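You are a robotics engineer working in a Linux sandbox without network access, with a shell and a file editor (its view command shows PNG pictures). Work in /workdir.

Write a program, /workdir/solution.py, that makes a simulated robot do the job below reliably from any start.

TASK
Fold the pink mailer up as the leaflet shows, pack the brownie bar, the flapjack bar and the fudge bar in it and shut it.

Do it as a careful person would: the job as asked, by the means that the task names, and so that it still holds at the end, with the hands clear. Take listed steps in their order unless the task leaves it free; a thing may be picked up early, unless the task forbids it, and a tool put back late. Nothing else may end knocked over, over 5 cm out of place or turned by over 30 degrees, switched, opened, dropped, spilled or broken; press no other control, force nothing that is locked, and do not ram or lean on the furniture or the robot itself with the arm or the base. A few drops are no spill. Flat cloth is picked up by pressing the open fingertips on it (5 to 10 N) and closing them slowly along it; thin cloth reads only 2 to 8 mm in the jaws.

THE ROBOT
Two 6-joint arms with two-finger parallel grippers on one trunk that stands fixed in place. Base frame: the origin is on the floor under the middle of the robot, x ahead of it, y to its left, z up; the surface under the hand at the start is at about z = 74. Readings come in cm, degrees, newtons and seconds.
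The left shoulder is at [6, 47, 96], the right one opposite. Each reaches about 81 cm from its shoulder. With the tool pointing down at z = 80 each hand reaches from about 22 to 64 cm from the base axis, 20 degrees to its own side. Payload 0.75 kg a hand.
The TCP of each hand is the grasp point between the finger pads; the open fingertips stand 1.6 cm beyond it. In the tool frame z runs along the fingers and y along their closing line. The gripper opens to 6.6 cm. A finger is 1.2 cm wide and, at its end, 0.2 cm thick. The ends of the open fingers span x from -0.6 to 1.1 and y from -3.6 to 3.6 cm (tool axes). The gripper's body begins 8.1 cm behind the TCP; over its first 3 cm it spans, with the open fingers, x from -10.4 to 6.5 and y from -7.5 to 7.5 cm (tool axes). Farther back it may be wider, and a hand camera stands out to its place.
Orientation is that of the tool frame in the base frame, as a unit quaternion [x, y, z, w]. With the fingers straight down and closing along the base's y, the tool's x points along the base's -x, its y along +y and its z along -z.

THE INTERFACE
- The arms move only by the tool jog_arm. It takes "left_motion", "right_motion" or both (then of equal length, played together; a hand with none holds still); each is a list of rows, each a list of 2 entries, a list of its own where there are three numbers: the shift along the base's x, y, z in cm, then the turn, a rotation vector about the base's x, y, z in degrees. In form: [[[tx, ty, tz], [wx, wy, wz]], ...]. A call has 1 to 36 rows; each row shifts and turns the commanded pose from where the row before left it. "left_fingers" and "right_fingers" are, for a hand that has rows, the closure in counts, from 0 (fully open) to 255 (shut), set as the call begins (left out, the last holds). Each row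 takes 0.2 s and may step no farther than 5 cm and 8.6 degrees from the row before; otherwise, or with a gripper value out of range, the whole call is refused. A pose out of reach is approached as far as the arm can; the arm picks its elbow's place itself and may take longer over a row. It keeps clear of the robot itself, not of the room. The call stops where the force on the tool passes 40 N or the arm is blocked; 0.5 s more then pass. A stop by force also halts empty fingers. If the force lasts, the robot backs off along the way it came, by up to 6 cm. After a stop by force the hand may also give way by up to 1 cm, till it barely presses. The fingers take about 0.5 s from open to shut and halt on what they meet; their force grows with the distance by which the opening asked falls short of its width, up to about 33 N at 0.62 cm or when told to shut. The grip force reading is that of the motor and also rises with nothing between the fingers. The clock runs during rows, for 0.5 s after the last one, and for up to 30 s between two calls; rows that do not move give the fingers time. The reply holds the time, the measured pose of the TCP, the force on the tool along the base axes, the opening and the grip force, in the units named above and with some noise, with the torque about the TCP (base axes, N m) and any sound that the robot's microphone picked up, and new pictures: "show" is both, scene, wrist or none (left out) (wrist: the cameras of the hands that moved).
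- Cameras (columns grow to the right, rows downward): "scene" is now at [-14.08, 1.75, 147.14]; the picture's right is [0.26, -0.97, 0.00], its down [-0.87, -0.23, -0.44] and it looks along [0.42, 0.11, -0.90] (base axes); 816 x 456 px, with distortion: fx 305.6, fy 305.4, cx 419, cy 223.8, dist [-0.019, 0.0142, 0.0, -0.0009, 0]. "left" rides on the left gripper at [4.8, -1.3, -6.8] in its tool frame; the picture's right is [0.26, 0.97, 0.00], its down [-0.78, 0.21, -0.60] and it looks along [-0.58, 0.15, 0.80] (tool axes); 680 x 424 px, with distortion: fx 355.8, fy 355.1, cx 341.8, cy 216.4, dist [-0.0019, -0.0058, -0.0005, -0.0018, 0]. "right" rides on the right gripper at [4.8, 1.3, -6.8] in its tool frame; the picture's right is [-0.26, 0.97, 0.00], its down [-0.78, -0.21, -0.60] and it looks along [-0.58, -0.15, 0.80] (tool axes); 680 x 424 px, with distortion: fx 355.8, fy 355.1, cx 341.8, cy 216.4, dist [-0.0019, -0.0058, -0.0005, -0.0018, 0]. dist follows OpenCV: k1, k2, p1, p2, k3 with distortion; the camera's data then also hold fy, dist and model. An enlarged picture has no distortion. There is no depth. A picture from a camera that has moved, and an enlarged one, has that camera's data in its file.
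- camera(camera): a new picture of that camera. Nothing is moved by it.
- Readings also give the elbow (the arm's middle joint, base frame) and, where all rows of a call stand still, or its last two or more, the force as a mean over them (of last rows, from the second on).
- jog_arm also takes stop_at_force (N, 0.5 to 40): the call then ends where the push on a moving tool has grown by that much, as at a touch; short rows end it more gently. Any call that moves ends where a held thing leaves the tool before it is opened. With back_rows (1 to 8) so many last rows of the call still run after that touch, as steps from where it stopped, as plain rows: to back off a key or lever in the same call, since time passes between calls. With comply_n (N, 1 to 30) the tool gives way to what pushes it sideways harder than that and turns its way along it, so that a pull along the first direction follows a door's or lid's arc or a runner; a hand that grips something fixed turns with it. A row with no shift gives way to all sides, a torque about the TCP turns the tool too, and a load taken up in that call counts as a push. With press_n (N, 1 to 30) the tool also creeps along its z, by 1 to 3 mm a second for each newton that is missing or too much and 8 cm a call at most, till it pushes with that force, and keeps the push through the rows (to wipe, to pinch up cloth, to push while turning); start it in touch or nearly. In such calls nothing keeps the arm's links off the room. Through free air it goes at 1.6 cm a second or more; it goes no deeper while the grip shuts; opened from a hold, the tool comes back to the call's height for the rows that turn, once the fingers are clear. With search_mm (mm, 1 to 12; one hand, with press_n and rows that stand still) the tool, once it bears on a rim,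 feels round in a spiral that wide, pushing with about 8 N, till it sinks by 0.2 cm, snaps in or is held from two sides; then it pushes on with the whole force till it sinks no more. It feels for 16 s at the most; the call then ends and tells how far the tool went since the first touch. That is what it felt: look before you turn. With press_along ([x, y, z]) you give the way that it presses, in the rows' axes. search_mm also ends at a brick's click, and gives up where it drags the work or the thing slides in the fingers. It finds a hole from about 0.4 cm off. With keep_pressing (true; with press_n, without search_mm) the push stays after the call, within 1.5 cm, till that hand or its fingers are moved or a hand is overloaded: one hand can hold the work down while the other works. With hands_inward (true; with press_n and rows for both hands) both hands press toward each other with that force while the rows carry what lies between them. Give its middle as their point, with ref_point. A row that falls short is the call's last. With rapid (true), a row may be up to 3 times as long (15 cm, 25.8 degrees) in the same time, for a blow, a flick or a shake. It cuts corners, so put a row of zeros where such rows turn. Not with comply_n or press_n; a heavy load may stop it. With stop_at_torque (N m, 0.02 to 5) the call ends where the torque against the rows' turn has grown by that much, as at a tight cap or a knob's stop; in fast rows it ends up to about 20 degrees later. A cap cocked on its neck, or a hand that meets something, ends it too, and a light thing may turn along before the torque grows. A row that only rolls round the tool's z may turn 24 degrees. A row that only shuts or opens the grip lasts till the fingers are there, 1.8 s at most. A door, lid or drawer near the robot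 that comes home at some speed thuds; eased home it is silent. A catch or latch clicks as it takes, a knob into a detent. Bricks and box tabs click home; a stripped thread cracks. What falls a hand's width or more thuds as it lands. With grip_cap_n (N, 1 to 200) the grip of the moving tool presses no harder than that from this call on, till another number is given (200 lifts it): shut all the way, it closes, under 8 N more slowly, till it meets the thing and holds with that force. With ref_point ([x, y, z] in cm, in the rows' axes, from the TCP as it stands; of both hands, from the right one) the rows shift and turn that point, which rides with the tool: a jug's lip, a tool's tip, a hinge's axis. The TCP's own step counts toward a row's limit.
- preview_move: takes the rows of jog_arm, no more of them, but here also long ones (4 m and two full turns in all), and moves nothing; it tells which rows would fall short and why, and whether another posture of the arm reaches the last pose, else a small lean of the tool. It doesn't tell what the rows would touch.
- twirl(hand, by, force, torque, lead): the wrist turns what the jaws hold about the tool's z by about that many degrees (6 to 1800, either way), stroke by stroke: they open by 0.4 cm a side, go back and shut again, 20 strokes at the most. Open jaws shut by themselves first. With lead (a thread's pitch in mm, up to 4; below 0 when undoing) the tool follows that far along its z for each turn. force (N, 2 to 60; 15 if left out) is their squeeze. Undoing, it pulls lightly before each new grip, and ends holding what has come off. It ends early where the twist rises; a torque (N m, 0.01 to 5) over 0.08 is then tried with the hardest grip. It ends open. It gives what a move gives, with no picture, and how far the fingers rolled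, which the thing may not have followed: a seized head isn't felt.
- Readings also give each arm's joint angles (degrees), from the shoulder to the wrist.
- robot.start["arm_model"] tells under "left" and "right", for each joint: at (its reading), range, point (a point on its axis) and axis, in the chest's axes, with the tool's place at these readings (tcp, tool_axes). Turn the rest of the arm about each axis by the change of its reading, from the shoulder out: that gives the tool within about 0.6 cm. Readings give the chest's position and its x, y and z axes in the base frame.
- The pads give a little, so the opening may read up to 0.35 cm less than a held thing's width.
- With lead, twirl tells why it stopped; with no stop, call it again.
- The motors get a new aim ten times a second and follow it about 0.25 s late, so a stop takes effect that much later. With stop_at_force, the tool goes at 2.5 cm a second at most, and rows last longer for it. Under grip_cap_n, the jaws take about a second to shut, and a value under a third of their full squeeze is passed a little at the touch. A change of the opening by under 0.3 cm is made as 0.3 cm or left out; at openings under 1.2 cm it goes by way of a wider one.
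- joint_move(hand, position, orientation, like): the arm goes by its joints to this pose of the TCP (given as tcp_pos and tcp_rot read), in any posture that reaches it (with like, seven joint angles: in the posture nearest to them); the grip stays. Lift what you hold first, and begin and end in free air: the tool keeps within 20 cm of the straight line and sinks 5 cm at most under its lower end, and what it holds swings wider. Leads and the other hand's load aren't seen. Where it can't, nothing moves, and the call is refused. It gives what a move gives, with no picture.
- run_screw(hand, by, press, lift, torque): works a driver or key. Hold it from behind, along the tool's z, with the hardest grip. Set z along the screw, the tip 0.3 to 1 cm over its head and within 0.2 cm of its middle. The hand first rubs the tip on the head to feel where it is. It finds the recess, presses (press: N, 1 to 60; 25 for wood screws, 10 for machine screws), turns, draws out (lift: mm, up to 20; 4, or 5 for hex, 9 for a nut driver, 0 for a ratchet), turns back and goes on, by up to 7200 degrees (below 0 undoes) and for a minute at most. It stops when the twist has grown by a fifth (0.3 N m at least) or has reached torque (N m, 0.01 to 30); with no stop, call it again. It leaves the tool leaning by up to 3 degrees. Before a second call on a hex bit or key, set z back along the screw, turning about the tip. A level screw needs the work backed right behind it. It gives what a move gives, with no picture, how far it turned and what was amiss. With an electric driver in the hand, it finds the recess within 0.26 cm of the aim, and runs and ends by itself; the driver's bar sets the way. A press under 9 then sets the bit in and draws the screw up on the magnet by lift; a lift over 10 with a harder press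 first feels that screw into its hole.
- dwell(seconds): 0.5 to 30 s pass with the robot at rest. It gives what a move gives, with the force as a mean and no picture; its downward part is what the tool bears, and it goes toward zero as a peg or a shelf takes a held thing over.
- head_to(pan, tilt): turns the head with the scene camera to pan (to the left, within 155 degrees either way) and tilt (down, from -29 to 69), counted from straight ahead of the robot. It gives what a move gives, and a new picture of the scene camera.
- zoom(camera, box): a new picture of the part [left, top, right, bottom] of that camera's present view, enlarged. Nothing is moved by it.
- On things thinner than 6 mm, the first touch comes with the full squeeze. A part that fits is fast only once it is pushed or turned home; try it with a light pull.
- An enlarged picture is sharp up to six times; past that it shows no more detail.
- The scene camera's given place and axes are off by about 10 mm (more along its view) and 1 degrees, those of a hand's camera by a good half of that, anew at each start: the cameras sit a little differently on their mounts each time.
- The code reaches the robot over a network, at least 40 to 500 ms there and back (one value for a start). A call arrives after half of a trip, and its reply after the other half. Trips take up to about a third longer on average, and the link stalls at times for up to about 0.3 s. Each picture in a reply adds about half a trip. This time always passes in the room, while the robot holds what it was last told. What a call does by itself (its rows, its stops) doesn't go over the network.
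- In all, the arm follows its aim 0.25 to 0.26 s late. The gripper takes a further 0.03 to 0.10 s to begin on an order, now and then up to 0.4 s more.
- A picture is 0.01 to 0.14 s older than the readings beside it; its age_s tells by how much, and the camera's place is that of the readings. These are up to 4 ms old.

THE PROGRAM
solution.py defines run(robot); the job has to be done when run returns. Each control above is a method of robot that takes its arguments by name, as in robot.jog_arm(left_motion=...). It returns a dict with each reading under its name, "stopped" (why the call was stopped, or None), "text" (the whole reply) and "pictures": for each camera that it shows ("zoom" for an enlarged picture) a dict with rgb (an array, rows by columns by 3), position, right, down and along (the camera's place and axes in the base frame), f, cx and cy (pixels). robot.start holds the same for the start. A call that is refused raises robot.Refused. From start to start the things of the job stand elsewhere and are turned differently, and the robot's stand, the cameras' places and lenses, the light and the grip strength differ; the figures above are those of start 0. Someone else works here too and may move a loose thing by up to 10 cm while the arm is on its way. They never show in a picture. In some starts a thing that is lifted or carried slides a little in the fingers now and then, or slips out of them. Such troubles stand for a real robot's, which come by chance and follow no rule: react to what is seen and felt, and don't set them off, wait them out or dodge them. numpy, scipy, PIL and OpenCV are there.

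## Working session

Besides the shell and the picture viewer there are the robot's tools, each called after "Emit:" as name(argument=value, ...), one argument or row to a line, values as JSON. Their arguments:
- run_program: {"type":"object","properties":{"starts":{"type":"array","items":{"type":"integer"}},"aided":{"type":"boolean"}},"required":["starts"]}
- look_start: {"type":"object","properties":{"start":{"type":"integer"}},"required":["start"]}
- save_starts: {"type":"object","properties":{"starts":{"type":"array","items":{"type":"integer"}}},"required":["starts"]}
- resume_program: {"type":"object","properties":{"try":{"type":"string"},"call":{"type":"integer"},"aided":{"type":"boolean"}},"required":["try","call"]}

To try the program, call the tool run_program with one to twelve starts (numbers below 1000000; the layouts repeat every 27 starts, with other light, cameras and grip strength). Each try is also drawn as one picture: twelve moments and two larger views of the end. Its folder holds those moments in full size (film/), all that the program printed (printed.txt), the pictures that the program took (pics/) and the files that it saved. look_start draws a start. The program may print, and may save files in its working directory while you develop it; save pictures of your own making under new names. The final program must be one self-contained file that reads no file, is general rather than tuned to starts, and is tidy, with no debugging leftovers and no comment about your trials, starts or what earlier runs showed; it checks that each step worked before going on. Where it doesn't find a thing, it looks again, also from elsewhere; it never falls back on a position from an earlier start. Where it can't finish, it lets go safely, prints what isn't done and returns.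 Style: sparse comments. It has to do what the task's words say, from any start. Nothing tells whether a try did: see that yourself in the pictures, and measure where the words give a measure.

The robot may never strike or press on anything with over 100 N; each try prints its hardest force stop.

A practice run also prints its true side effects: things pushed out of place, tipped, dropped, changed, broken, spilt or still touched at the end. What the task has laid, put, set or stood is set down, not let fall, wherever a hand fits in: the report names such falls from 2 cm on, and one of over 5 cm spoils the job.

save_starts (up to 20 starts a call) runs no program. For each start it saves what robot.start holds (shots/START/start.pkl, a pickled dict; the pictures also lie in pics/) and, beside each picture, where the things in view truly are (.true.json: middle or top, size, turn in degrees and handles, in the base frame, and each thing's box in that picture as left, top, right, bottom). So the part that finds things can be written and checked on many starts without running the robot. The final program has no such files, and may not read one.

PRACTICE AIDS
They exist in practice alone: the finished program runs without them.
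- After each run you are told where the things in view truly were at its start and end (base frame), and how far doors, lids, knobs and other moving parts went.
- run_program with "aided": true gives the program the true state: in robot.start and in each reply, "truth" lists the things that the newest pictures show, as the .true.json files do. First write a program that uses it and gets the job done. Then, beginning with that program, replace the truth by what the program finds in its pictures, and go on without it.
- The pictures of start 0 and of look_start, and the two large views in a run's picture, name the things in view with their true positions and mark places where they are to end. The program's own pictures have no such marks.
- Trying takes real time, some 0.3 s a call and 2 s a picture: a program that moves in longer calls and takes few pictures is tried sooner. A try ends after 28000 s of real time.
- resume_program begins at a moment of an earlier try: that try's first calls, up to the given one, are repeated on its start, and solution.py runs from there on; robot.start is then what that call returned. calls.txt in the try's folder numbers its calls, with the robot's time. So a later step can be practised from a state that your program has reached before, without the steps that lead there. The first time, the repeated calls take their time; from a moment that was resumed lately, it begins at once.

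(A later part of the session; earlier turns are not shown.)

```bash
cd /workdir; cat dev/p7_bars.py dev/p8_lid.py dev/p9_job.py
```

```text
# ---------------------------------------------------------------- the bars

GRIP_HEIGHT = 0.6
# Each bar's Y in the box, and the hand's lean that keeps its fingers off the side wall.
SLOTS = {'brownie': (4.85, -12), 'fudge': (-5.35, 12), 'flapjack': (-0.5, 0)}


def on_table(bar):
    return Pose(vec(bar[0], bar[1], TABLE), rz(bar[2]))


def gripping(bar, pitch, lean=0):
    """The hand's pose on a bar, whose own pose is that of the middle of its underside."""
    return Pose(bar.at + GRIP_HEIGHT * bar.axes[:, 2], bar.axes @ leaning(pitch, lean, 180))


class Packer(Walls):

    def sight(self, arm, reply):
        picture = Picture(reply['pictures'][arm.hand])
        picture.lens = arm.lens_at(arm.joints)
        return picture

    def in_slot(self, picture, name):
        return find_bar(picture, name, vec(*self.mailer.to_base((0, SLOTS[name][0], 0))[:2], self.mailer.yaw), 2)

    def spot_bar(self, name, overview):
        """Looks for a bar in the head's picture, and then with each hand's camera."""
        bar = find_bar(overview, name)
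        if bar is None and self.mailer.folds['left outer'] >= 75:
            bar = self.in_slot(overview, name)
        for arm, (x, y, roll) in itertools.product(self.arms.values(), ((30, 6, 180), (32, 30, 0), (40, 36, 150), (34, 44, 90))):
            if bar is None:
                path = [Pose(vec(x, y * arm.side, TABLE + z), leaning(0, 0, roll * arm.side)) for z in (25, 24)]
                self.go(arm, path)
                bar = find_bar(self.sight(arm, self.move({arm: path}, widths={arm: OPEN}, show='wrist')), name)
                self.park(arm)
        if bar is None:
            raise Trouble(f'the {name} bar is not to be seen')
        return bar

    def plan_grip(self, arm, bar, way, pitches, turns):
        """The handiest turn, pitch and lean of the hand for taking a bar along this way, and the hand's path."""
        def path(flip, pitch, lean, turned):
            grip = gripping(on_table(bar + vec(0, 0, flip)), pitch, lean)
            onward = [gripping(Pose(pose.at, pose.axes @ rz(turned)), pitch) for pose in way]
            return [grip.shifted(7 * UP + 2 * grip.axes[:, 0]), grip, grip.shifted(3 * UP)] + onward

        def cost(choice):
            hover, grip, *_, last = path(*choice)
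            return (awkwardness(arm, hover, 58) + awkwardness(arm, grip, 56.5) + awkwardness(arm, last, 58)
                    + 0.02 * abs(choice[1] + 12) + 0.15 * abs(choice[2]))

        for choice in sorted(itertools.product((0, 180), pitches, (0, 8, -8, 15, -15), turns), key=cost)[:60]:
            if max(map(arm.stretch, path(*choice))) < REACH - 0.5 and arm.posture_for(path(*choice))[0] > 4:
                return choice[:3], path(*choice)
        raise Trouble('a bar lies out of reach')

    @contextlib.contextmanager
    def lifted(self, name, bar, way, pitches, turns=(0,)):
        """Takes a bar up, and gives the arm, its pitch and its further path. On trouble, a bar that is still held is laid back."""
        arm = self.arms['left' if bar[1] > 0 else 'right']
        (flip, pitch, lean), path = self.plan_grip(arm, bar, way, pitches, turns)
        reply = self.approach({arm: path}, {arm: OPEN}, 3)
        for height in (2.2, 0):
            seen = find_bar(self.sight(arm, reply), name, bar, 1 + 1.5 * height)
            if seen is None or np.hypot(*(seen - bar)[:2]) > 1 + 1.5 * height:
                raise Trouble(f'the {name} bar has moved')
            print('   bar', name, seen, seen - bar, round(find_bar.score, 2), flip, pitch, lean)
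            bar = seen
            grip = gripping(on_table(bar + vec(0, 0, flip)), pitch, lean)
            reply = self.move({arm: [grip.shifted(height * UP)]}, step=1.2, rest=1, free=height > 0, show='wrist' if height else None)
        self.move({arm: [grip]}, widths={arm: 0}, grip_cap_n=4.5, rest=7)
        try:
            self.move({arm: [grip.shifted(3 * UP)]}, step=1.0, holding=True)
            if abs(arm.width - BARS[name][1] + 0.1) > 0.5:
                raise Trouble(f'the {name} bar is not in the hand')
            yield arm, pitch, path[3:]
        except Trouble:
            if arm.width > BARS[name][1] - 0.4 and arm.squeeze > 2.5:
                height = 9 if np.linalg.norm(arm.goal.at - grip.at) > 5 else 3
                self.lay_bar(arm, name, [pose.shifted((TABLE + height - pose.at[2]) * UP) for pose in (arm.goal, grip)] + [grip])
            raise

    def lay_bar(self, arm, name, path):
        """Leads a bar down this path, lets go and leaves."""
        self.move({arm: path[:-1] + [path[-1].shifted(0.8 * UP)]}, step=1.2, holding=True, rest=1)
        self.move({arm: [path[-1].shifted(np.zeros(3), -UP)]}, step=0.3, rest=1)
        self.move({arm: path[-1:]}, widths={arm: BARS[name][1] + 0.6}, grip_cap_n=200, rest=2)
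        self.move({arm: [path[-1].shifted(UP), path[-1].shifted(-9 * path[-1].axes[:, 2])]}, step=1.5)

    def shift_bar(self, name, bar, spot):
        way = [on_table(spot).shifted(3 * UP), on_table(spot)]
        with self.lifted(name, bar, way, range(-40, 13, 4), (0, 180)) as (arm, _, path):
            self.move({arm: path[:1]}, step=2, holding=True)
            self.lay_bar(arm, name, path[1:])

    def slide_in_hand(self, picture, name, bar):
        """How far a held bar is from its expected pose: along itself, upward and in pitch."""
        def frame(x):
            return bar.axes @ ry(x[2]), bar.at + bar.axes @ (vec(x[0], 0, x[1] + GRIP_HEIGHT) + ry(x[2]) @ vec(0, 0, BARS[name][2] - GRIP_HEIGHT))

        x = fit_bar(picture, name, frame, vec(1, 0.5, 10))
        print('   in hand', x)
        return x

    def pack_bar(self, name, bar):
        """Lays a bar in its slot, and tells where the hand's camera then sees it."""
        y, lean = SLOTS[name]
        side = np.sign(bar[1])

        def slot(x, z):
            return self.at((x, y, CARD + BARS[name][1] / 2 * sind(abs(lean)) + z), rx(-lean))

        beside = on_table(vec(39, self.mailer.y + 22 * side, -23 * side))
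        way = [beside.shifted(3 * UP), beside.shifted(8.5 * UP), slot(-0.3, 8.2), slot(0, 0.8)]
        with self.lifted(name, bar, way, (-12, -16)) as (arm, pitch, path):
            reply = self.move({arm: path[:3]}, step=2, holding=True, rest=1, show='wrist')
            held = arm.pose.axes @ leaning(pitch, 0, 180).T
            along, down, droop = self.slide_in_hand(self.sight(arm, reply), name, Pose(arm.pose.at - GRIP_HEIGHT * held[:, 2], held))
            if abs(along) > 1.5 or abs(droop) > 10:
                raise Trouble(f'the {name} bar slid in the fingers')
            self.lay_bar(arm, name, [gripping(slot(x - along, z), pitch) for x, z in ((0, 7), (0, 3), (0.3, 0))])
        return self.in_slot(self.sight(arm, self.withdraw(arm, by=3, widths={arm: OPEN}, show='wrist')), name)


# ---------------------------------------------------------------- the lid

WING_SWEEP = ((3.6, -1.8, 17, 25, 4.6), (4, 0, 17, 25, 4.6), (3.7, 1.7, 17, 25, 4.6), (3, 3, 17, 25, 4.6), (1.8, 3.8, 17.2, 25, 4.6),
              (0, 3.9, 17.5, 25, 4.6), (0, 3.8, 17.5, 25, 3.8), (-1.8, 3.5, 18, 25, 3.8), (-1.8, 0.25, 18, 25, 0.3),
              (-1.8, 6.2, 18, 25, OPEN), (-1.8, 6.2, 18, 25, OPEN))


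class Closer(Packer):

    def fold_tuck(self, arm, most=135):
        axes = tool_axes(-swung(arm.side * EY, EX, 25), UP)
        axes = axes @ rz(180 * (axes[:, 0] @ EX < 0))

        def pose(angle):
            return self.on_panel('tuck', (28, 6.9 * arm.side, 0), axes, {'tuck': angle})

        start, rest = self.mailer.folds['tuck'], 0.55 * (most - 8)
        there = [pose(angle) for angle in np.linspace(start, most, 10)]
        self.approach({arm: [there[0].shifted(-4 * there[0].axes[:, 2])] + there}, {arm: 4}, 3, None)
        self.move({arm: there[:1]}, step=1.2, free=True)
        self.move({arm: there[:1]}, widths={arm: 0}, rest=3)
        self.move({arm: there[1:]}, step=1.5)
        self.move({arm: [pose(angle) for angle in np.linspace(most, rest, 6)]}, step=1.5)
        self.fold({'tuck': rest})
        self.move({arm: [pose(rest)]}, widths={arm: 2.5}, rest=1)
        self.withdraw(arm, by=9, step=1.5)

    @contextlib.contextmanager
    def side_held(self, arm):
        """Holds the box by a finished side wall, and gives the hand's pose."""
        grip = self.at((-2.4, 9.33 * arm.side, 4.3), leaning(-26, 0, 180))
        self.approach({arm: [grip.shifted(-4.5 * grip.axes[:, 2]), grip]}, {arm: 3}, 3, None)
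        self.move({arm: [grip]}, step=1.2, free=True)
        self.move({arm: [grip]}, widths={arm: 0}, grip_cap_n=20, rest=5)
        if not 0.3 < arm.width < 1:
            raise Trouble('the side wall is not in the hand')
        yield grip
        self.move({arm: [arm.goal]}, widths={arm: 3}, grip_cap_n=200, rest=1)
        self.withdraw(arm, by=8)

    def slide_box(self, target):
        arm = self.arms['left']
        with self.side_held(arm) as grip:
            self.move({arm: [carried(grip, self.mailer, target, 'floor')]}, step=0.8, rest=1)
            self.mailer = self.mailer.changed(self.mailer.way_to(target))

    def turn_wing(self, arm, holder):
        with self.side_held(holder):
            self.hem(arm, arm.hand + ' wing', EX, WING_SWEEP, {}, 8 if self.mailer.folds[arm.hand + ' wing'] > 45 else 1.5)

    def shut_lid(self, arm, bend=116):
        """Takes the lid's corner between the jaws, which bend the tuck in and keep it so till its edge is behind the front wall."""
        def ends(lid, tuck):
            folds = {'lid': lid, 'tuck': tuck}
            return [self.on_panel(name, (x, 3 * arm.side, -0.3), DOWN, folds).at for name, x in (('lid', 21), ('tuck', 27.6))]

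        def span(tuck):
            return np.linalg.norm(np.subtract(*ends(0, tuck)))

        def pose(lid, tuck, width, force=0):
            on_lid, on_tuck = ends(lid, tuck)
            # The finger on the tuck stays above the front wall.
            dip = np.degrees(min(np.arctan2(on_lid[2] - on_tuck[2], np.linalg.norm((on_tuck - on_lid)[:2])),
                                 np.arcsin(min((on_lid[2] - TABLE - 7.4) / width, 1))))
            ahead, side, _ = self.mailer.axes.T
            across = swung(-ahead, -UP, dip)
            axes = tool_axes(-swung(np.cross(side, across), side * arm.side, np.interp(lid, (0, 46, 62), (70, 22, 8))), across)
            axes = axes @ rz(180 * (axes[:, 0] @ side * arm.side < 0))
            return Pose(on_lid + across * width / 2, axes, -force * UP)

        start, rest = self.mailer.folds['lid'], self.mailer.folds['tuck']
        down = [pose(lid, rest, OPEN) for lid in np.linspace(start, 46, 7)]
        home = [pose(lid, bend, span(bend)) for lid in np.linspace(46, 90, 12)]
        self.approach({arm: [down[0].shifted(-4.5 * down[0].axes[:, 2])] + down + home}, {arm: OPEN}, 4, None)
        self.move({arm: down}, step=1.0, free=True)
        self.fold({'lid': 46})
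        peek(self)
        for tuck in np.linspace(rest, bend, 4)[1:]:
            self.move({arm: [pose(46, tuck, span(tuck))]}, widths={arm: span(tuck)}, step=1.0, grip_cap_n=5)
        self.fold({'tuck': bend})
        peek(self)
        self.move({arm: home[:6]}, step=0.7); peek(self)
        self.move({arm: home[6:8]}, step=0.7); peek(self)
        self.fold({'lid': 90, 'tuck': 90})
        self.move({arm: home[8:] + [pose(90, bend, span(bend), 5)]}, step=0.7, rest=1)
        peek(self)
        self.call('dwell', seconds=20)
        self.let_go(arm)

    def inspect_lid(self, arm):
        """Finds the lid's angle from the side: from the head, a shut lid and a half open one have the same outline."""
        path = [self.at((-2, 20 * arm.side, z), leaning(0, 15 * arm.side, -90 * arm.side)) for z in (22, 21)]
        self.go(arm, path)
        picture = self.sight(arm, self.move({arm: path}, widths={arm: OPEN}, rest=1, show='wrist'))
        shapes = [self.mailer.changed(folds={'lid': lid, 'tuck': tuck}) for lid in range(90, -1, -3) for tuck in (90, 78, 66)]
        self.mailer = max(shapes, key=Likeness(picture, 4).cover)
        report(self, picture, ['lid', 'tuck'], *agreement(picture, picture.lens, self.mailer))


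# ---------------------------------------------------------------- the job

FLAT_PLACE, WORK_PLACE = Mailer(26.3, 3.3, 5), Mailer(41, 0.5, 0)
WORK_AREA = ((18, -33), (57, -33), (57, 36), (18, 36))
PARKING = tuple(itertools.product((42, 31, 46, 35, 50), (43, 47)))
WALLS = ['back', 'front']
EARS = [f'{hand} {end} ear' for hand in SIDE for end in WALLS]
SIDE_SHAPES = ((0, 0, 10), (45, 3, 12), (35, 40, 15), (45, 40, 15), (55, 40, 15), (50, 50, 50), (90, 90, 90))


def corners(name, bar):
    return bar[:2] + np.array(list(itertools.product((-0.5, 0.5), repeat=2))) * BARS[name][:2] @ rz(bar[2])[:2, :2].T


def handy(bar):
    return 28 < bar[0] < 53


class Job(Closer):

    def back_off(self):
        """Lets go of whatever the hands hold or press on, and takes them off it."""
        for arm in self.arms.values():
            for _ in range(0 if arm.parked else 3):
                with contextlib.suppress(Trouble):
                    self.move({arm: [arm.goal.shifted(np.zeros(3))]})
                    if arm.width > 0.05:
                        self.move({arm: [arm.goal]}, widths={arm: arm.width + 1}, grip_cap_n=200, rest=2)
                    self.let_go(arm)
                    break

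    def attempt(self, action, *arguments):
        try:
            return action(*arguments)
        except Trouble as trouble:
            print(f'Trouble: {trouble}')
            self.back_off()

    def tries(self, complaint, done, count=3):
        """Counts the tries at a step until it is done."""
        for n in range(count):
            if done():
                return
            yield n
        if not done():
            raise Trouble(complaint)

    def folded(self, name, least):
        return lambda: self.mailer.folds[name] >= least

    def bring(self, place, slack):
        """Moves the mailer to a place, unless it lies near enough."""
        for _ in range(4):
            folds = self.mailer.folds
            if (np.abs(self.mailer.way_to(place)) < slack).all() or 10 < folds['left outer'] < 75:
                return
            if folds['left outer'] >= 75:
                self.attempt(self.slide_box, place)
            else:
                self.attempt(self.drag, place, self.outer_spots(*self.arms.values()) if folds['back'] > 20 else self.flat_spots(place))
            self.survey()

    def get_bearings(self):
        self.find_mounts(self.robot.start['pictures'])
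        for _ in self.tries('the arms could not be checked against the blank', lambda: self.views):
            self.find_mailer()
            self.attempt(self.calibrate, FIRST_VIEWS, (3, 2, 1.4, 0.8, 0.5, 0.25))

    def clearance(self, name, bar):
        """How far a bar lies from the mailer and from where the hands work on it."""
        area = cv2.convexHull(np.float32(np.concatenate([WORK_AREA, *(o[:, :2] for o in self.mailer.outlines().values())])))
        return -max(cv2.pointPolygonTest(area, tuple(corner), True) for corner in corners(name, bar))

    def lay_aside(self, name, bars):
        def room(spot):
            others = [np.hypot(*(spot - bar)[:2]) for other, bar in bars.items() if other != name and bar is not None]
            return min(self.clearance(name, spot), 1) + min([13, *others])

        side = np.sign(bars[name][1])
        self.shift_bar(name, bars[name], max((vec(x, y * side, -40 * side) for x, y in PARKING), key=room))

    def clear_table(self):
        """Lays the bars aside that are in the way of the folding."""
        for _ in range(8):
            picture = self.overview()
            bars = {name: self.spot_bar(name, picture) for name in BARS}
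            in_the_way = [name for name, bar in bars.items() if self.clearance(name, bar) < 0 or not handy(bar)]
            if not in_the_way:
                return
            self.attempt(self.lay_aside, max(in_the_way, key=lambda name: abs(bars[name][1])), bars)
        raise Trouble('the bars could not be laid aside')

    def stand_walls(self):
        self.survey()
        for _ in self.tries('the blank could not be laid ready', lambda: len(self.lays) > 1):
            self.bring(FLAT_PLACE, (0.8, 2, 3))
            self.attempt(self.calibrate, CLOSE_VIEWS, (0.9, 0.6, 0.3, 0.15))
        checkpoint(self, 'b')
        for _ in self.tries('the back wall does not stand', self.folded('back', 65)):
            self.bring(FLAT_PLACE, (1.5, 3, 5))
            self.attempt(self.raise_back, WORK_PLACE.changed((1.4, 0, 2)))
            self.survey(['back', 'left back ear', 'right back ear', 'left wing'], [{'back': angle} for angle in (0, 30, 60, 85)])
        checkpoint(self, 'c')
        for n in self.tries('the front wall does not stand', self.folded('front', 70)):
            self.bring(WORK_PLACE.changed((0.8 + n, 0, 0)), (1.0, 2.5, 4))
            self.attempt(self.raise_front)
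            self.survey(WALLS + EARS)

    def turn_ears(self):
        for (arm, holder), end in itertools.product(itertools.permutations(self.arms.values()), WALLS):
            ear = f'{arm.hand} {end} ear'
            for _ in self.tries(f'the {ear} is not turned in', self.folded(ear, 75)):
                self.bring(WORK_PLACE, (1.0, 2.5, 4))
                self.attempt(self.turn_ear, arm, holder, end)
                self.survey(WALLS + EARS)

    def square_walls(self, arm):
        for end in WALLS * 2:
            if self.mailer.folds[end] < 86:
                self.attempt(self.square_wall, arm, end)
                self.survey(WALLS)

    def lock_side(self, arm, holder):
        outer, top, inner = names = side_folds(arm)
        first = self.mailer.folds[side_folds(holder)[0]] < 75
        loose = WALLS + [ear for ear in EARS if ear.startswith(holder.hand)] if first else []

        def creased():
            return self.mailer.folds[outer] > 25 and self.mailer.folds[top] + self.mailer.folds[inner] > 35

        def work(action):
            self.bring(WORK_PLACE, (1.5, 3, 5))
            if first and self.mailer.folds[outer] < 75:
                self.square_walls(holder)
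            for end in WALLS:
                if self.mailer.folds[f'{arm.hand} {end} ear'] < 82 and self.mailer.folds[outer] < 30:
                    self.attempt(self.square_wall, arm, end)
            self.attempt(action, arm, holder)
            self.survey(names + loose, [dict(zip(names, shape)) for shape in SIDE_SHAPES])
            if self.mailer.folds[outer] >= 75:
                self.fold(dict.fromkeys(names, 90) | {f'{arm.hand} {end} ear': 90 for end in WALLS})
                self.seen_folds = self.mailer.folds
            elif not creased():
                self.survey([f'{arm.hand} {end} ear' for end in WALLS])

        for _ in self.tries(f'the {arm.hand} wall could not be creased', creased):
            work(self.crease_side)
        checkpoint(self, 'g' + arm.hand[0])
        self.clicks = 0
        for _ in self.tries(f'the {arm.hand} wall is not locked', lambda: self.mailer.folds[outer] >= 75 and self.clicks, 4):
            work(self.close_side)

    def in_box(self, bar):
        return bar is not None and (np.abs(self.mailer.from_base((*bar[:2], TABLE))[:2]) < (3.5, 8)).all()

    def pack(self, name):
        for _ in range(6):
            self.bring(WORK_PLACE, (1.5, 2.5, 4))
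            picture = self.overview()
            bar = self.spot_bar(name, picture)
            if not handy(bar):
                self.attempt(self.lay_aside, name, {other: find_bar(picture, other) for other in BARS} | {name: bar})
            elif self.in_box(bar) or self.in_box(self.attempt(self.pack_bar, name, bar)):
                return
            self.survey()
        raise Trouble(f'the {name} bar is not packed')

    def shut(self):
        left, right = self.arms.values()
        self.survey(['lid'])
        for _ in self.tries('the tuck is not folded', self.folded('tuck', 35)):
            self.bring(WORK_PLACE, (1.5, 4, 6))
            self.attempt(self.fold_tuck, left)
            self.survey(['lid', 'tuck'])
        self.fold({'tuck': 66})
        for arm, holder in ((left, right), (right, left)):
            wing = arm.hand + ' wing'
            for _ in self.tries(f'the {wing} is not folded in', self.folded(wing, 88)):
                self.attempt(self.turn_wing, arm, holder)
                self.survey(['lid', wing])
        checkpoint(self, 'k')
        for _ in self.tries('the lid is not shut', self.folded('lid', 82)):
            self.bring(WORK_PLACE, (1.0, 4, 5))
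            self.attempt(self.shut_lid, left)
            self.survey(['lid', 'tuck'], [{'lid': 45, 'tuck': 66}, {'lid': 70, 'tuck': 100}])
            self.inspect_lid(left)

    def stages(self):
        left, right = self.arms.values()
        return [('finding the blank', self.get_bearings), ('laying the bars aside', self.clear_table),
                ('raising the front and back walls', self.stand_walls), ('turning the ears in', self.turn_ears),
                ('the left side wall', lambda: self.lock_side(left, right)), ('the right side wall', lambda: self.lock_side(right, left)),
                *((f'packing the {name} bar', lambda name=name: self.pack(name)) for name in SLOTS), ('shutting the lid', self.shut)]


def run(robot):
    job = Job(robot)
    stages = job.stages()
    try:
        while stages:
            stages[0][1]()
            stages.pop(0)
        print('The mailer is folded, packed and shut.')
    except Trouble as trouble:
        job.back_off()
        print(f'Stopped: {trouble}. Not done: {", ".join(name for name, _ in stages)}.')
    with contextlib.suppress(Trouble):
        job.park_both()
```

```bash
cd /workdir; cat dev/debug.py dev/e.py dev/sw.py dev/build.sh dev/tr.sh dev/lg.sh dev/d.py
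```

```text
# ======================= debugging =======================
import builtins, pickle, os, time
np.set_printoptions(precision=2, suppress=True, linewidth=200)
_log = None
def print(*a):
    global _log
    if _log is None: _log = open('log.txt', 'w')
    builtins.print(*a, file=_log, flush=True)
SHORT={'front wall':'F','back wall':'B','lid':'Lid','tuck flap':'T','left front ear':'lfe','right front ear':'rfe','left back ear':'lbe','right back ear':'rbe','left outer wall':'lo','left wall top':'lt','left inner wall':'li','right outer wall':'ro','right wall top':'rt','right inner wall':'ri','left lid wing':'lw','right lid wing':'rw'}
LONG={'front wall':'front','back wall':'back','lid':'lid','tuck flap':'tuck'}
for _s in SIDE:
    LONG.update({f'{_s} front ear':f'{_s} front ear',f'{_s} back ear':f'{_s} back ear',f'{_s} outer wall':f'{_s} outer',f'{_s} wall top':f'{_s} top',f'{_s} inner wall':f'{_s} inner',f'{_s} lid wing':f'{_s} wing'})
DBG=dict(n=0,truth={},time=0,pic=0,quiet=False)
def truth_line(T):
    m=T.get('pink mailer')
    return (f"[{m['centre']} {wrap(m['yaw']+90):.0f} t{m['tilt']}] " if m else '')+' '.join(f"{v}={T['pink mailer '+k]['now']:.{int(abs(T['pink mailer '+k]['now'])<10)}f}" for k,v in SHORT.items() if 'pink mailer '+k in T and abs(T['pink mailer '+k]['now'])>=0.3)
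def true_mailer():
    T=DBG['truth']; m=T['pink mailer']
    return Mailer(*m['centre'][:2],wrap(m['yaw']+90),{v:T['pink mailer '+k]['now'] for k,v in LONG.items() if 'pink mailer '+k in T})
_call=Rig.call
def _dbg_call(self,name,**k):
    r=_call(self,name,**k); DBG['n']+=1; DBG['time']=r.get('time',DBG['time'])
    s=f"#{DBG['n']} t{DBG['time']:.0f} {name[:4]}"
    M=getattr(self,'mailer',None)
    for h,a in self.arms.items():
        if h+'_motion' in k or k.get('hand')==h:
            p=a.pose.at; e=p-a.goal.at
            if M: p=M.from_base(p); e=e@M.axes
            s+=f" | {h[0]} {p} e{e} F{(a.force@M.axes if M else a.force).round(0)} w{a.width:.2f}/{a.squeeze:.0f}"
        elif name in('jog_arm','dwell') and a.push.any(): s+=f" ({h[0]} F{np.linalg.norm(a.force):.0f})"
    if r.get('stopped'): s+=' STOP '+r['stopped'][:90]
    for key in r:
        if 'out of reach' in key: s+=' !!'+key[:30]+str(r[key])[:80]
        if 'sound' in key or 'heard' in key: s+=f' {key}:{r[key]}'
    import re
    for m in re.findall(r'[^\n]*(?:lick|thud|crack|sound)[^\n]*',r.get('text','')): s+=' HEARD '+m[:100]
    if r.get('pictures') and r.get('truth'):
        T={t['name']:t for t in r['truth']}; DBG['truth'].update(T); s+='\n      ## '+truth_line(T)
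    if r.get('stopped') or not DBG['quiet'] and name!='joint_move': print(s)
    return r
Rig.call=_dbg_call
def checkpoint(rig,name):
    robot=rig.robot; rig.robot=None
    pickle.dump((rig,dict(DBG)),open(f'ck_{name}.pkl','wb')); rig.robot=robot
    print(f'=== checkpoint {name} at call',DBG['n'])
def restore(robot,path):
    rig,d=pickle.load(open(path,'rb')); DBG.update(d); rig.robot=robot
    for a in rig.arms.values(): a.__dict__.setdefault('push',np.zeros(3))
    return rig
import sys as _sys, types as _types
_m=_sys.modules['sol_dbg']=_types.ModuleType('sol_dbg')
for _k,_v in list(globals().items()):
    if isinstance(_v,type) and _v.__module__==__name__: _v.__module__='sol_dbg'; setattr(_m,_k,_v)
def draw(picture,lens,mailer,name):
    im=np.ascontiguousarray(picture.rgb).copy()
    for o in mailer.outlines().values():
        for a,b in zip(o,np.roll(o,-1,0)):
            P=a+(b-a)*np.linspace(0,1,12)[:,None]; P=P[lens.depth(P)>2]
            if len(P)>1: cv2.polylines(im,[np.round(lens.project(P)*8).astype(np.int32)],False,(0,255,0),1,cv2.LINE_AA,3)
    cv2.imwrite(f"{DBG['n']:03d}_{name}.png",im[...,::-1])
def snap(rig,centre=(0,0,3),w=70,name='z'):
    """scene zoom round a point of the mailer frame"""
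    if 'scene' not in DBG: DBG['scene']=Lens.of(rig.call('camera',camera='scene')['pictures']['scene'])
    c=DBG['scene'].project(rig.mailer.to_base(centre))[0]
    return rig.call('zoom',camera='scene',box=[int(c[0]-w),int(c[1]-w*.62),int(c[0]+w),int(c[1]+w*.62)])

# ---- clearance warnings for every motion, by the believed mailer
def _loft(secs,d):
    P=[]
    for a,b in zip(secs,secs[1:]):
        a,b=np.array(a,float),np.array(b,float)
        for t in np.linspace(0,1,int(abs(a[0]-b[0])/d)+2):
            z,x0,x1,y0,y1=a+(b-a)*t
            xs=np.linspace(x0,x1,int(abs(x1-x0)/d)+2); ys=np.linspace(y0,y1,int(abs(y1-y0)/d)+2)
            P+=[(x,y,z) for x in xs for y in (y0,y1)]+[(x,y,z) for y in ys for x in (x0,x1)]
    return np.array(P)
_F=_loft([(1.6,-.25,.75,0,.16),(-4,-2.2,2.45,.48,2.5),(-5.2,-2.7,2.8,.58,2.55),(-7.3,-2.5,2.5,.65,2.6)],1.0)
_B={'rail':_loft([(-7.3,-2.5,2,-7.5,7.5),(-10,-2.5,2,-7.5,7.5)],1.4),'d405':_loft([(-9,-10.4,-6,-2.1,2.1),(-13.5,-10.4,-2.5,-2.1,2.1)],1.4),
 'cam':_loft([(-7.5,3.5,6.5,-2.9,2.9),(-9.7,2,6.5,-2.9,2.9)],1.4),'body':_loft([(-10,-3,3,-3.5,3.5),(-23,-3,3,-3.5,3.5)],1.8)}
def _cloud(arm,q,w,fingers):
    p,R=arm.pose_at(q); parts=dict(_B)
    if fingers: parts['fing']=np.r_[_F+[0,w/2,0],_F*[1,-1,1]-[0,w/2,0]]
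    C={k:(v-TIP)@R.T+p for k,v in parts.items()}
    pts=forward(arm.hand,q+arm.errors[:6])[2]; d=unit(pts[4]-pts[2]); a=unit(np.cross(d,UP)); b=np.cross(d,a)
    C['fore']=np.array([pts[2]+d*t+3*(a*cosd(k)+b*sind(k)) for t in range(0,31,3) for k in range(0,360,45)])
    return C
def _pd(P,R,t,outline):
    q=(P-t)@R; q=q[np.abs(q[:,2])<2]
    if not len(q): return 9
    a=np.array(outline,float); b=np.roll(a,-1,0); ab=b-a
    u=np.clip(((q[:,None,:2]-a)*ab).sum(2)/(ab*ab).sum(1),0,1)
    d=np.linalg.norm(q[:,None,:2]-(a+u[...,None]*ab),axis=2).min(1)
    cr=((a[:,1]>q[:,None,1])!=(b[:,1]>q[:,None,1]))&(q[:,None,0]<ab[:,0]*(q[:,None,1]-a[:,1])/(ab[:,1]+1e-12)+a[:,0])
    d[cr.sum(1)%2==1]=0
    return np.hypot(d,q[:,2]).min()
def check_motion(rig,arm,Q,fingers,lim=1.0):
    from scipy.spatial import cKDTree
    other=[a for a in rig.arms.values() if a is not arm][0]
    tree=cKDTree(np.concatenate(list(_cloud(other,other.wanted,other.width,True).values())))
    fr={n:f for n,f in rig.mailer.frames().items() if f[0][2,2]<0.9999}; out={}
    for q in Q:
        for k,P in _cloud(arm,q,arm.width,fingers).items():
            d={'table':P[:,2].min()-TABLE,'plate':np.hypot(np.maximum(P[:,0]-17.3,0),np.maximum(P[:,2]-83.3,0)).min()-1,'leaf':np.linalg.norm(np.c_[0.86*np.maximum(57.5+0.6*(P[:,2]-74)-P[:,0],0),np.maximum(np.abs(P[:,1])-25,0),np.maximum(P[:,2]-101,0)],axis=1).min(),'other':tree.query(P,distance_upper_bound=4)[0].min()-1.5}
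            d.update({n:_pd(P,*f,PANELS[n][3]) for n,f in fr.items()})
            for n,v in d.items(): out[k,n]=min(out.get((k,n),9),v)
    s=' '.join(f"{a}/{b.replace('right ','r.').replace('left ','l.')}={v:.1f}" for (a,b),v in sorted(out.items(),key=lambda kv:kv[1]) if v<lim)
    Q=np.array(Q)
    if np.abs(Q[:,[3,5]]).max()>171 or Q[:,4].max()>123 or Q[:,4].min()<-102: s+=f' LIMIT {Q[:,3:].min(0).round()} {Q[:,3:].max(0).round()}'
    if Q[:,1].max()>66: s+=f' Q2={Q[:,1].max():.0f}'
    if not fingers and np.abs(Q[:,4]).min()<12: s+=' SINGULAR'
    import inspect
    if s: print('   near',arm.hand[0],'jump' if fingers else 'rows','<'.join(f.function for f in inspect.stack(0)[2:5] if f.function not in('run','steps','<module>')),f"B{rig.mailer.folds['back']:.0f}",s[:110])
_jump=Rig.jump
def _dbg_jump(self,arm,joints):
    if DBG.get('check'): check_motion(self,arm,[arm.wanted+(joints-arm.wanted)*t for t in np.linspace(0,1,int(np.abs(joints-arm.wanted).max()/3)+2)],True)
    _jump(self,arm,joints)
Rig.jump=_dbg_jump
_row=Arm.row
def _dbg_row(self,pose):
    r=_row(self,pose); self.__dict__.setdefault('trace',[]).append(self.wanted); return r
Arm.row=_dbg_row
_move=Rig.move
def _dbg_move(self,paths,*a,**k):
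    for arm in paths: arm.trace=[]
    r=_move(self,paths,*a,**k)
    if DBG.get('check'):
        for arm in paths: check_motion(self,arm,arm.trace[::2]+arm.trace[-1:],False,DBG.get("lim",0.6))
    return r
Rig.move=_dbg_move
class Dry:
    Refused=KeyError
    """a robot that does just what it is told, for checking paths offline"""
    def __init__(s,rig): s.rig=rig; s.w={h:6.6 for h in SIDE}; s.q={h:a.wanted for h,a in rig.arms.items()}
    def reply(s):
        r=dict(stopped=None,pictures={},text='')
        for h,q in s.q.items():
            p,R=forward(h,q)[:2]
            r.update({h+'_tcp_pos':p,h+'_tcp_rot':Rotation.from_matrix(R).as_quat(),h+'_joint angles':np.insert(q,2,0),h+'_grip_width':s.w[h],h+'_grip_force':5,h+'_contact_force':[0,0,0],h+'_torque':[0,0,0]})
        return r
    def joint_move(s,hand,like,**k): s.q[hand]=np.delete(like,2); return s.reply()
    def jog_arm(s,**k):
        for h,a in s.rig.arms.items():
            if h+'_motion' in k: s.q[h]=a.wanted
            if h+'_fingers' in k: s.w[h]=6.6*(1-k[h+'_fingers']/255)
        return s.reply()
    def __getattr__(s,n): return lambda **k: s.reply()
def dry(cls,mailer):
    global print,snap
    print=builtins.print; snap=lambda *a,**k:None
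    class S: start=pickle.load(open('/workdir/shots/26/start.pkl','rb'))
    g=cls(S); g.mailer=mailer; DBG.update(check=True,quiet=True)
    for a in g.arms.values(): a.wanted=np.r_[PARK,0,80,0]; a.learn_lag=lambda:None
    g.robot=Dry(g); g.survey=lambda *a,**k:[g.park(x) for x in g.arms.values()]; g.look=lambda r,m=0,folds=():g.fold({n:g.mailer.folds[n]+4*(g.mailer.folds[n]<8) for n in folds})
    return g

def survey(g,offset=(-0.6,-0.3,0.1)):
    """debug stand-in for the estimator: takes the truth, and saves the picture with it"""
    for a in g.arms.values(): g.park(a)
    if isinstance(g.robot,Dry): return
    g.call('camera',camera='scene')
    r=snap(g,(2,0,8),125); m=true_mailer()
    pickle.dump((r['pictures']['zoom'],(m.x,m.y,m.yaw,m.folds),(g.mailer.x,g.mailer.y,g.mailer.yaw,g.mailer.folds)),open(f"sv_{DBG['n']:03d}.pkl",'wb'))
    g.mailer=m.changed(offset)

def report(g,picture,spans,good,bad):
    m=g.mailer; t=true_mailer() if 'pink mailer' in DBG['truth'] else m; sh={v:SHORT[k] for k,v in LONG.items()}
    print('   survey',vec(m.x,m.y,m.yaw),'off',t.way_to(m),(int(good),int(bad)),' '.join(f"{sh[k]}:{m.folds[k]:.0f}" for k in spans))
    pickle.dump((picture.rgb,vars(picture.lens),(t.x,t.y,t.yaw,t.folds),(m.x,m.y,m.yaw,m.folds)),open(f"sw_{DBG['n']:03d}.pkl",'wb'))

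def peek(g):
    if not isinstance(g.robot,Dry) and DBG.get('peek',True): g.mailer_view()
def go_on(g,first=0,last=99):
    try:
        for k,(name,f) in list(enumerate(g.stages()))[first:last]:
            t=time.time(); c=time.process_time(); f(); print(f'=== done {name} sim {DBG["time"]:.0f} real {time.time()-t:.0f} cpu {time.process_time()-c:.0f}'); 
            if k>0: checkpoint(g,str(k+1))
        builtins.print('ALL DONE')
    except Trouble as t:
        print('Trouble FINAL',t); builtins.print('FAILED',t); g.back_off()
    g.park_both()
def run(robot):
    g=Job(robot); DBG['truth'].update({t['name']:t for t in robot.start.get('truth',[])})
    go_on(g)
"""sw.py out.png run/sw_N.pkl ... : draws believed (green) and true (blue) mailer, rim points that disagree (red)"""
import sys,pickle
from sol import *
def load(f):
    rgb,l,t,m=pickle.load(open(f,'rb'))
    lens=Lens(l['position'],l['axes'],l['focal'],l['centre'],l['dist'])
    p=Picture(dict(rgb=rgb,position=lens.position,right=lens.axes[:,0],down=lens.axes[:,1],along=lens.axes[:,2],f=lens.focal[0],fy=lens.focal[1],cx=lens.centre[0],cy=lens.centre[1],dist=lens.dist))
    return p,Mailer(*t),Mailer(*m)
def overlay(p,m):
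    im=p.rgb.copy()
    for o in m.outlines().values(): cv2.polylines(im,[np.round(p.lens.project(o)*8).astype(np.int32)],True,(0,255,0),1,cv2.LINE_AA,3)
    _,px,n,sc=open_rim(p,p.lens,m); st=n*np.maximum(0.25*sc,3)[:,None]
    for a,b,c in zip(px,px-st,px+st):
        pi,wi,po,wo=[sample(i,q[None])[0]>.5 for q in (b,c) for i in (p.pink,p.wood)]
        col=(0,0,255) if pi and wo else (255,0,0) if wi and wo else (255,255,0) if pi and po else (0,0,0)
        cv2.circle(im,tuple(a.round().astype(int).tolist()),2,col,-1)
    return im
if __name__=='__main__':
    ims=[overlay(*load(f)[::2]) for f in sys.argv[1:]]
    h=max(i.shape[0] for i in ims); w=max(i.shape[1] for i in ims); ims=[cv2.copyMakeBorder(i,0,h-i.shape[0],0,w-i.shape[1],0) for i in ims]
    ims+=[ims[0]*0]*(len(ims)%2 if len(ims)>1 else 0)
    cv2.imwrite('/tmp/m.png',(np.vstack([np.hstack(ims[k:k+2]) for k in range(0,len(ims),2)]))[...,::-1])
#!/bin/bash
cd /workdir; cat dev/p[0-9]_*.py > dev/sol.py
if [ -n "$1" ]; then cat dev/sol.py dev/debug.py "$@" > solution.py; else cp dev/sol.py solution.py; fi
#!/bin/bash
# troubles of a batch
for d in /workdir/runs/$1_*; do echo "-- $(basename $d) $(grep '=== done' $d/log.txt | tail -1 | cut -c10-70)"; awk '/^#/{n=$1} /Trouble/{print n, $0}' $d/log.txt | sed 's/(the readings.*//; s/the force on the tool passed its limit//' | cut -c1-110 | uniq -f1 -c | head -${2:-8}; done
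#!/bin/bash
# compact log of the last run (or of the run matching $2): last $1 lines; $3 = grep filter
d=$(ls -d /workdir/runs/*${2}* | tail -1); echo $d
python3 - "$d" "${1:-40}" "${3:-.}" <<'P'
import sys,re
t=open(sys.argv[1]+'/log.txt').read()
t=re.sub(r'\n +## ',' ## ',t); t=re.sub(r' +',' ',t); t=t.replace('[ ','[').replace(' ]',']').replace('jog_ | ','').replace(', 74.1]',']').replace('np.float64','')
t=re.sub(r'#\d+ t\d+ came.*\n','',t); t=re.sub(r' t\d+ ',' ',t); t=t.replace('. ',' ').replace('.]',']')
t=re.sub(r' \w+=-?[0-2]\.\d\b','',t); t=re.sub(r' arm \[[^\]]*\]','',t); t=t.replace(' {}','').replace(' t0]',']')
L=[l for l in t.split('\n') if l and 'near l rows' not in l and 'near r rows' not in l and re.search(sys.argv[3],l)]
if sys.argv[3]!='.': L=[re.sub(r' [lr] \[.*##',' ##',l) if '##' in l and 'STOP' not in l and '!!' not in l else l for l in L]
print('\n'.join(l[:200] for l in L[-int(sys.argv[2]):]))
P
import json
def dry_job(s,first=0,last=99):
    T={}
    for cam in ('left','right','scene'):
        d=json.load(open(f'/workdir/shots/{s}/pics/000_{cam}.true.json')); d=d if isinstance(d,list) else d['things']
        T.update({t['name']:t for t in d})
    m=T['pink mailer']; g=dry(Job,Mailer(*m['centre'][:2],wrap(m['yaw']+90))); DBG['lim']=0.5
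    B={b:vec(*T[b+' bar']['centre'][:2],T[b+' bar']['yaw']) for b in BARS}
    global find_bar,print
    print=lambda *a:None if str(a[0]).startswith(('   bar','===')) else builtins.print(s,*a)
    def fb(p,n,*a): g.cur=n; return B[n]
    find_bar=fb; find_bar.score=1
    g.sight=lambda a,r:None; g.slide_in_hand=lambda *a:np.zeros(3); g.overview=lambda:g.park_both(); g.check_place=lambda:None
    _lay=g.lay_bar
    def lay(arm,name,path):
        _lay(arm,name,path); p=path[-1]; B[name]=vec(*p.at[:2],np.degrees(np.arctan2(-p.axes[0,1],p.axes[1,1])))
    g.lay_bar=lay
    def cal(st,r):
        try: Bench.calibrate(g,st,r)
        except KeyError: pass
        g.views=[1]; g.lays=g.lays+[1]; g.park_both()
    g.calibrate=cal; g.find_mounts=lambda p:None; g.find_mailer=g.park_both; g.robot.start={'pictures':0}
    _j=g.robot.jog_arm
    def j(**k):
        for h in SIDE:
            if k.get(h+'_fingers')==255 and k.get('grip_cap_n') in(4.5,12,14,20,26) and not(k['grip_cap_n']==12 and g.mailer.folds['left outer']<5): k[h+'_fingers']=closure(BARS[g.cur][1] if k['grip_cap_n']<5 else 0.6); g.clicks=2
        return _j(**k)
    g.robot.jog_arm=j
    go_on(g,first,last); return g,B
```

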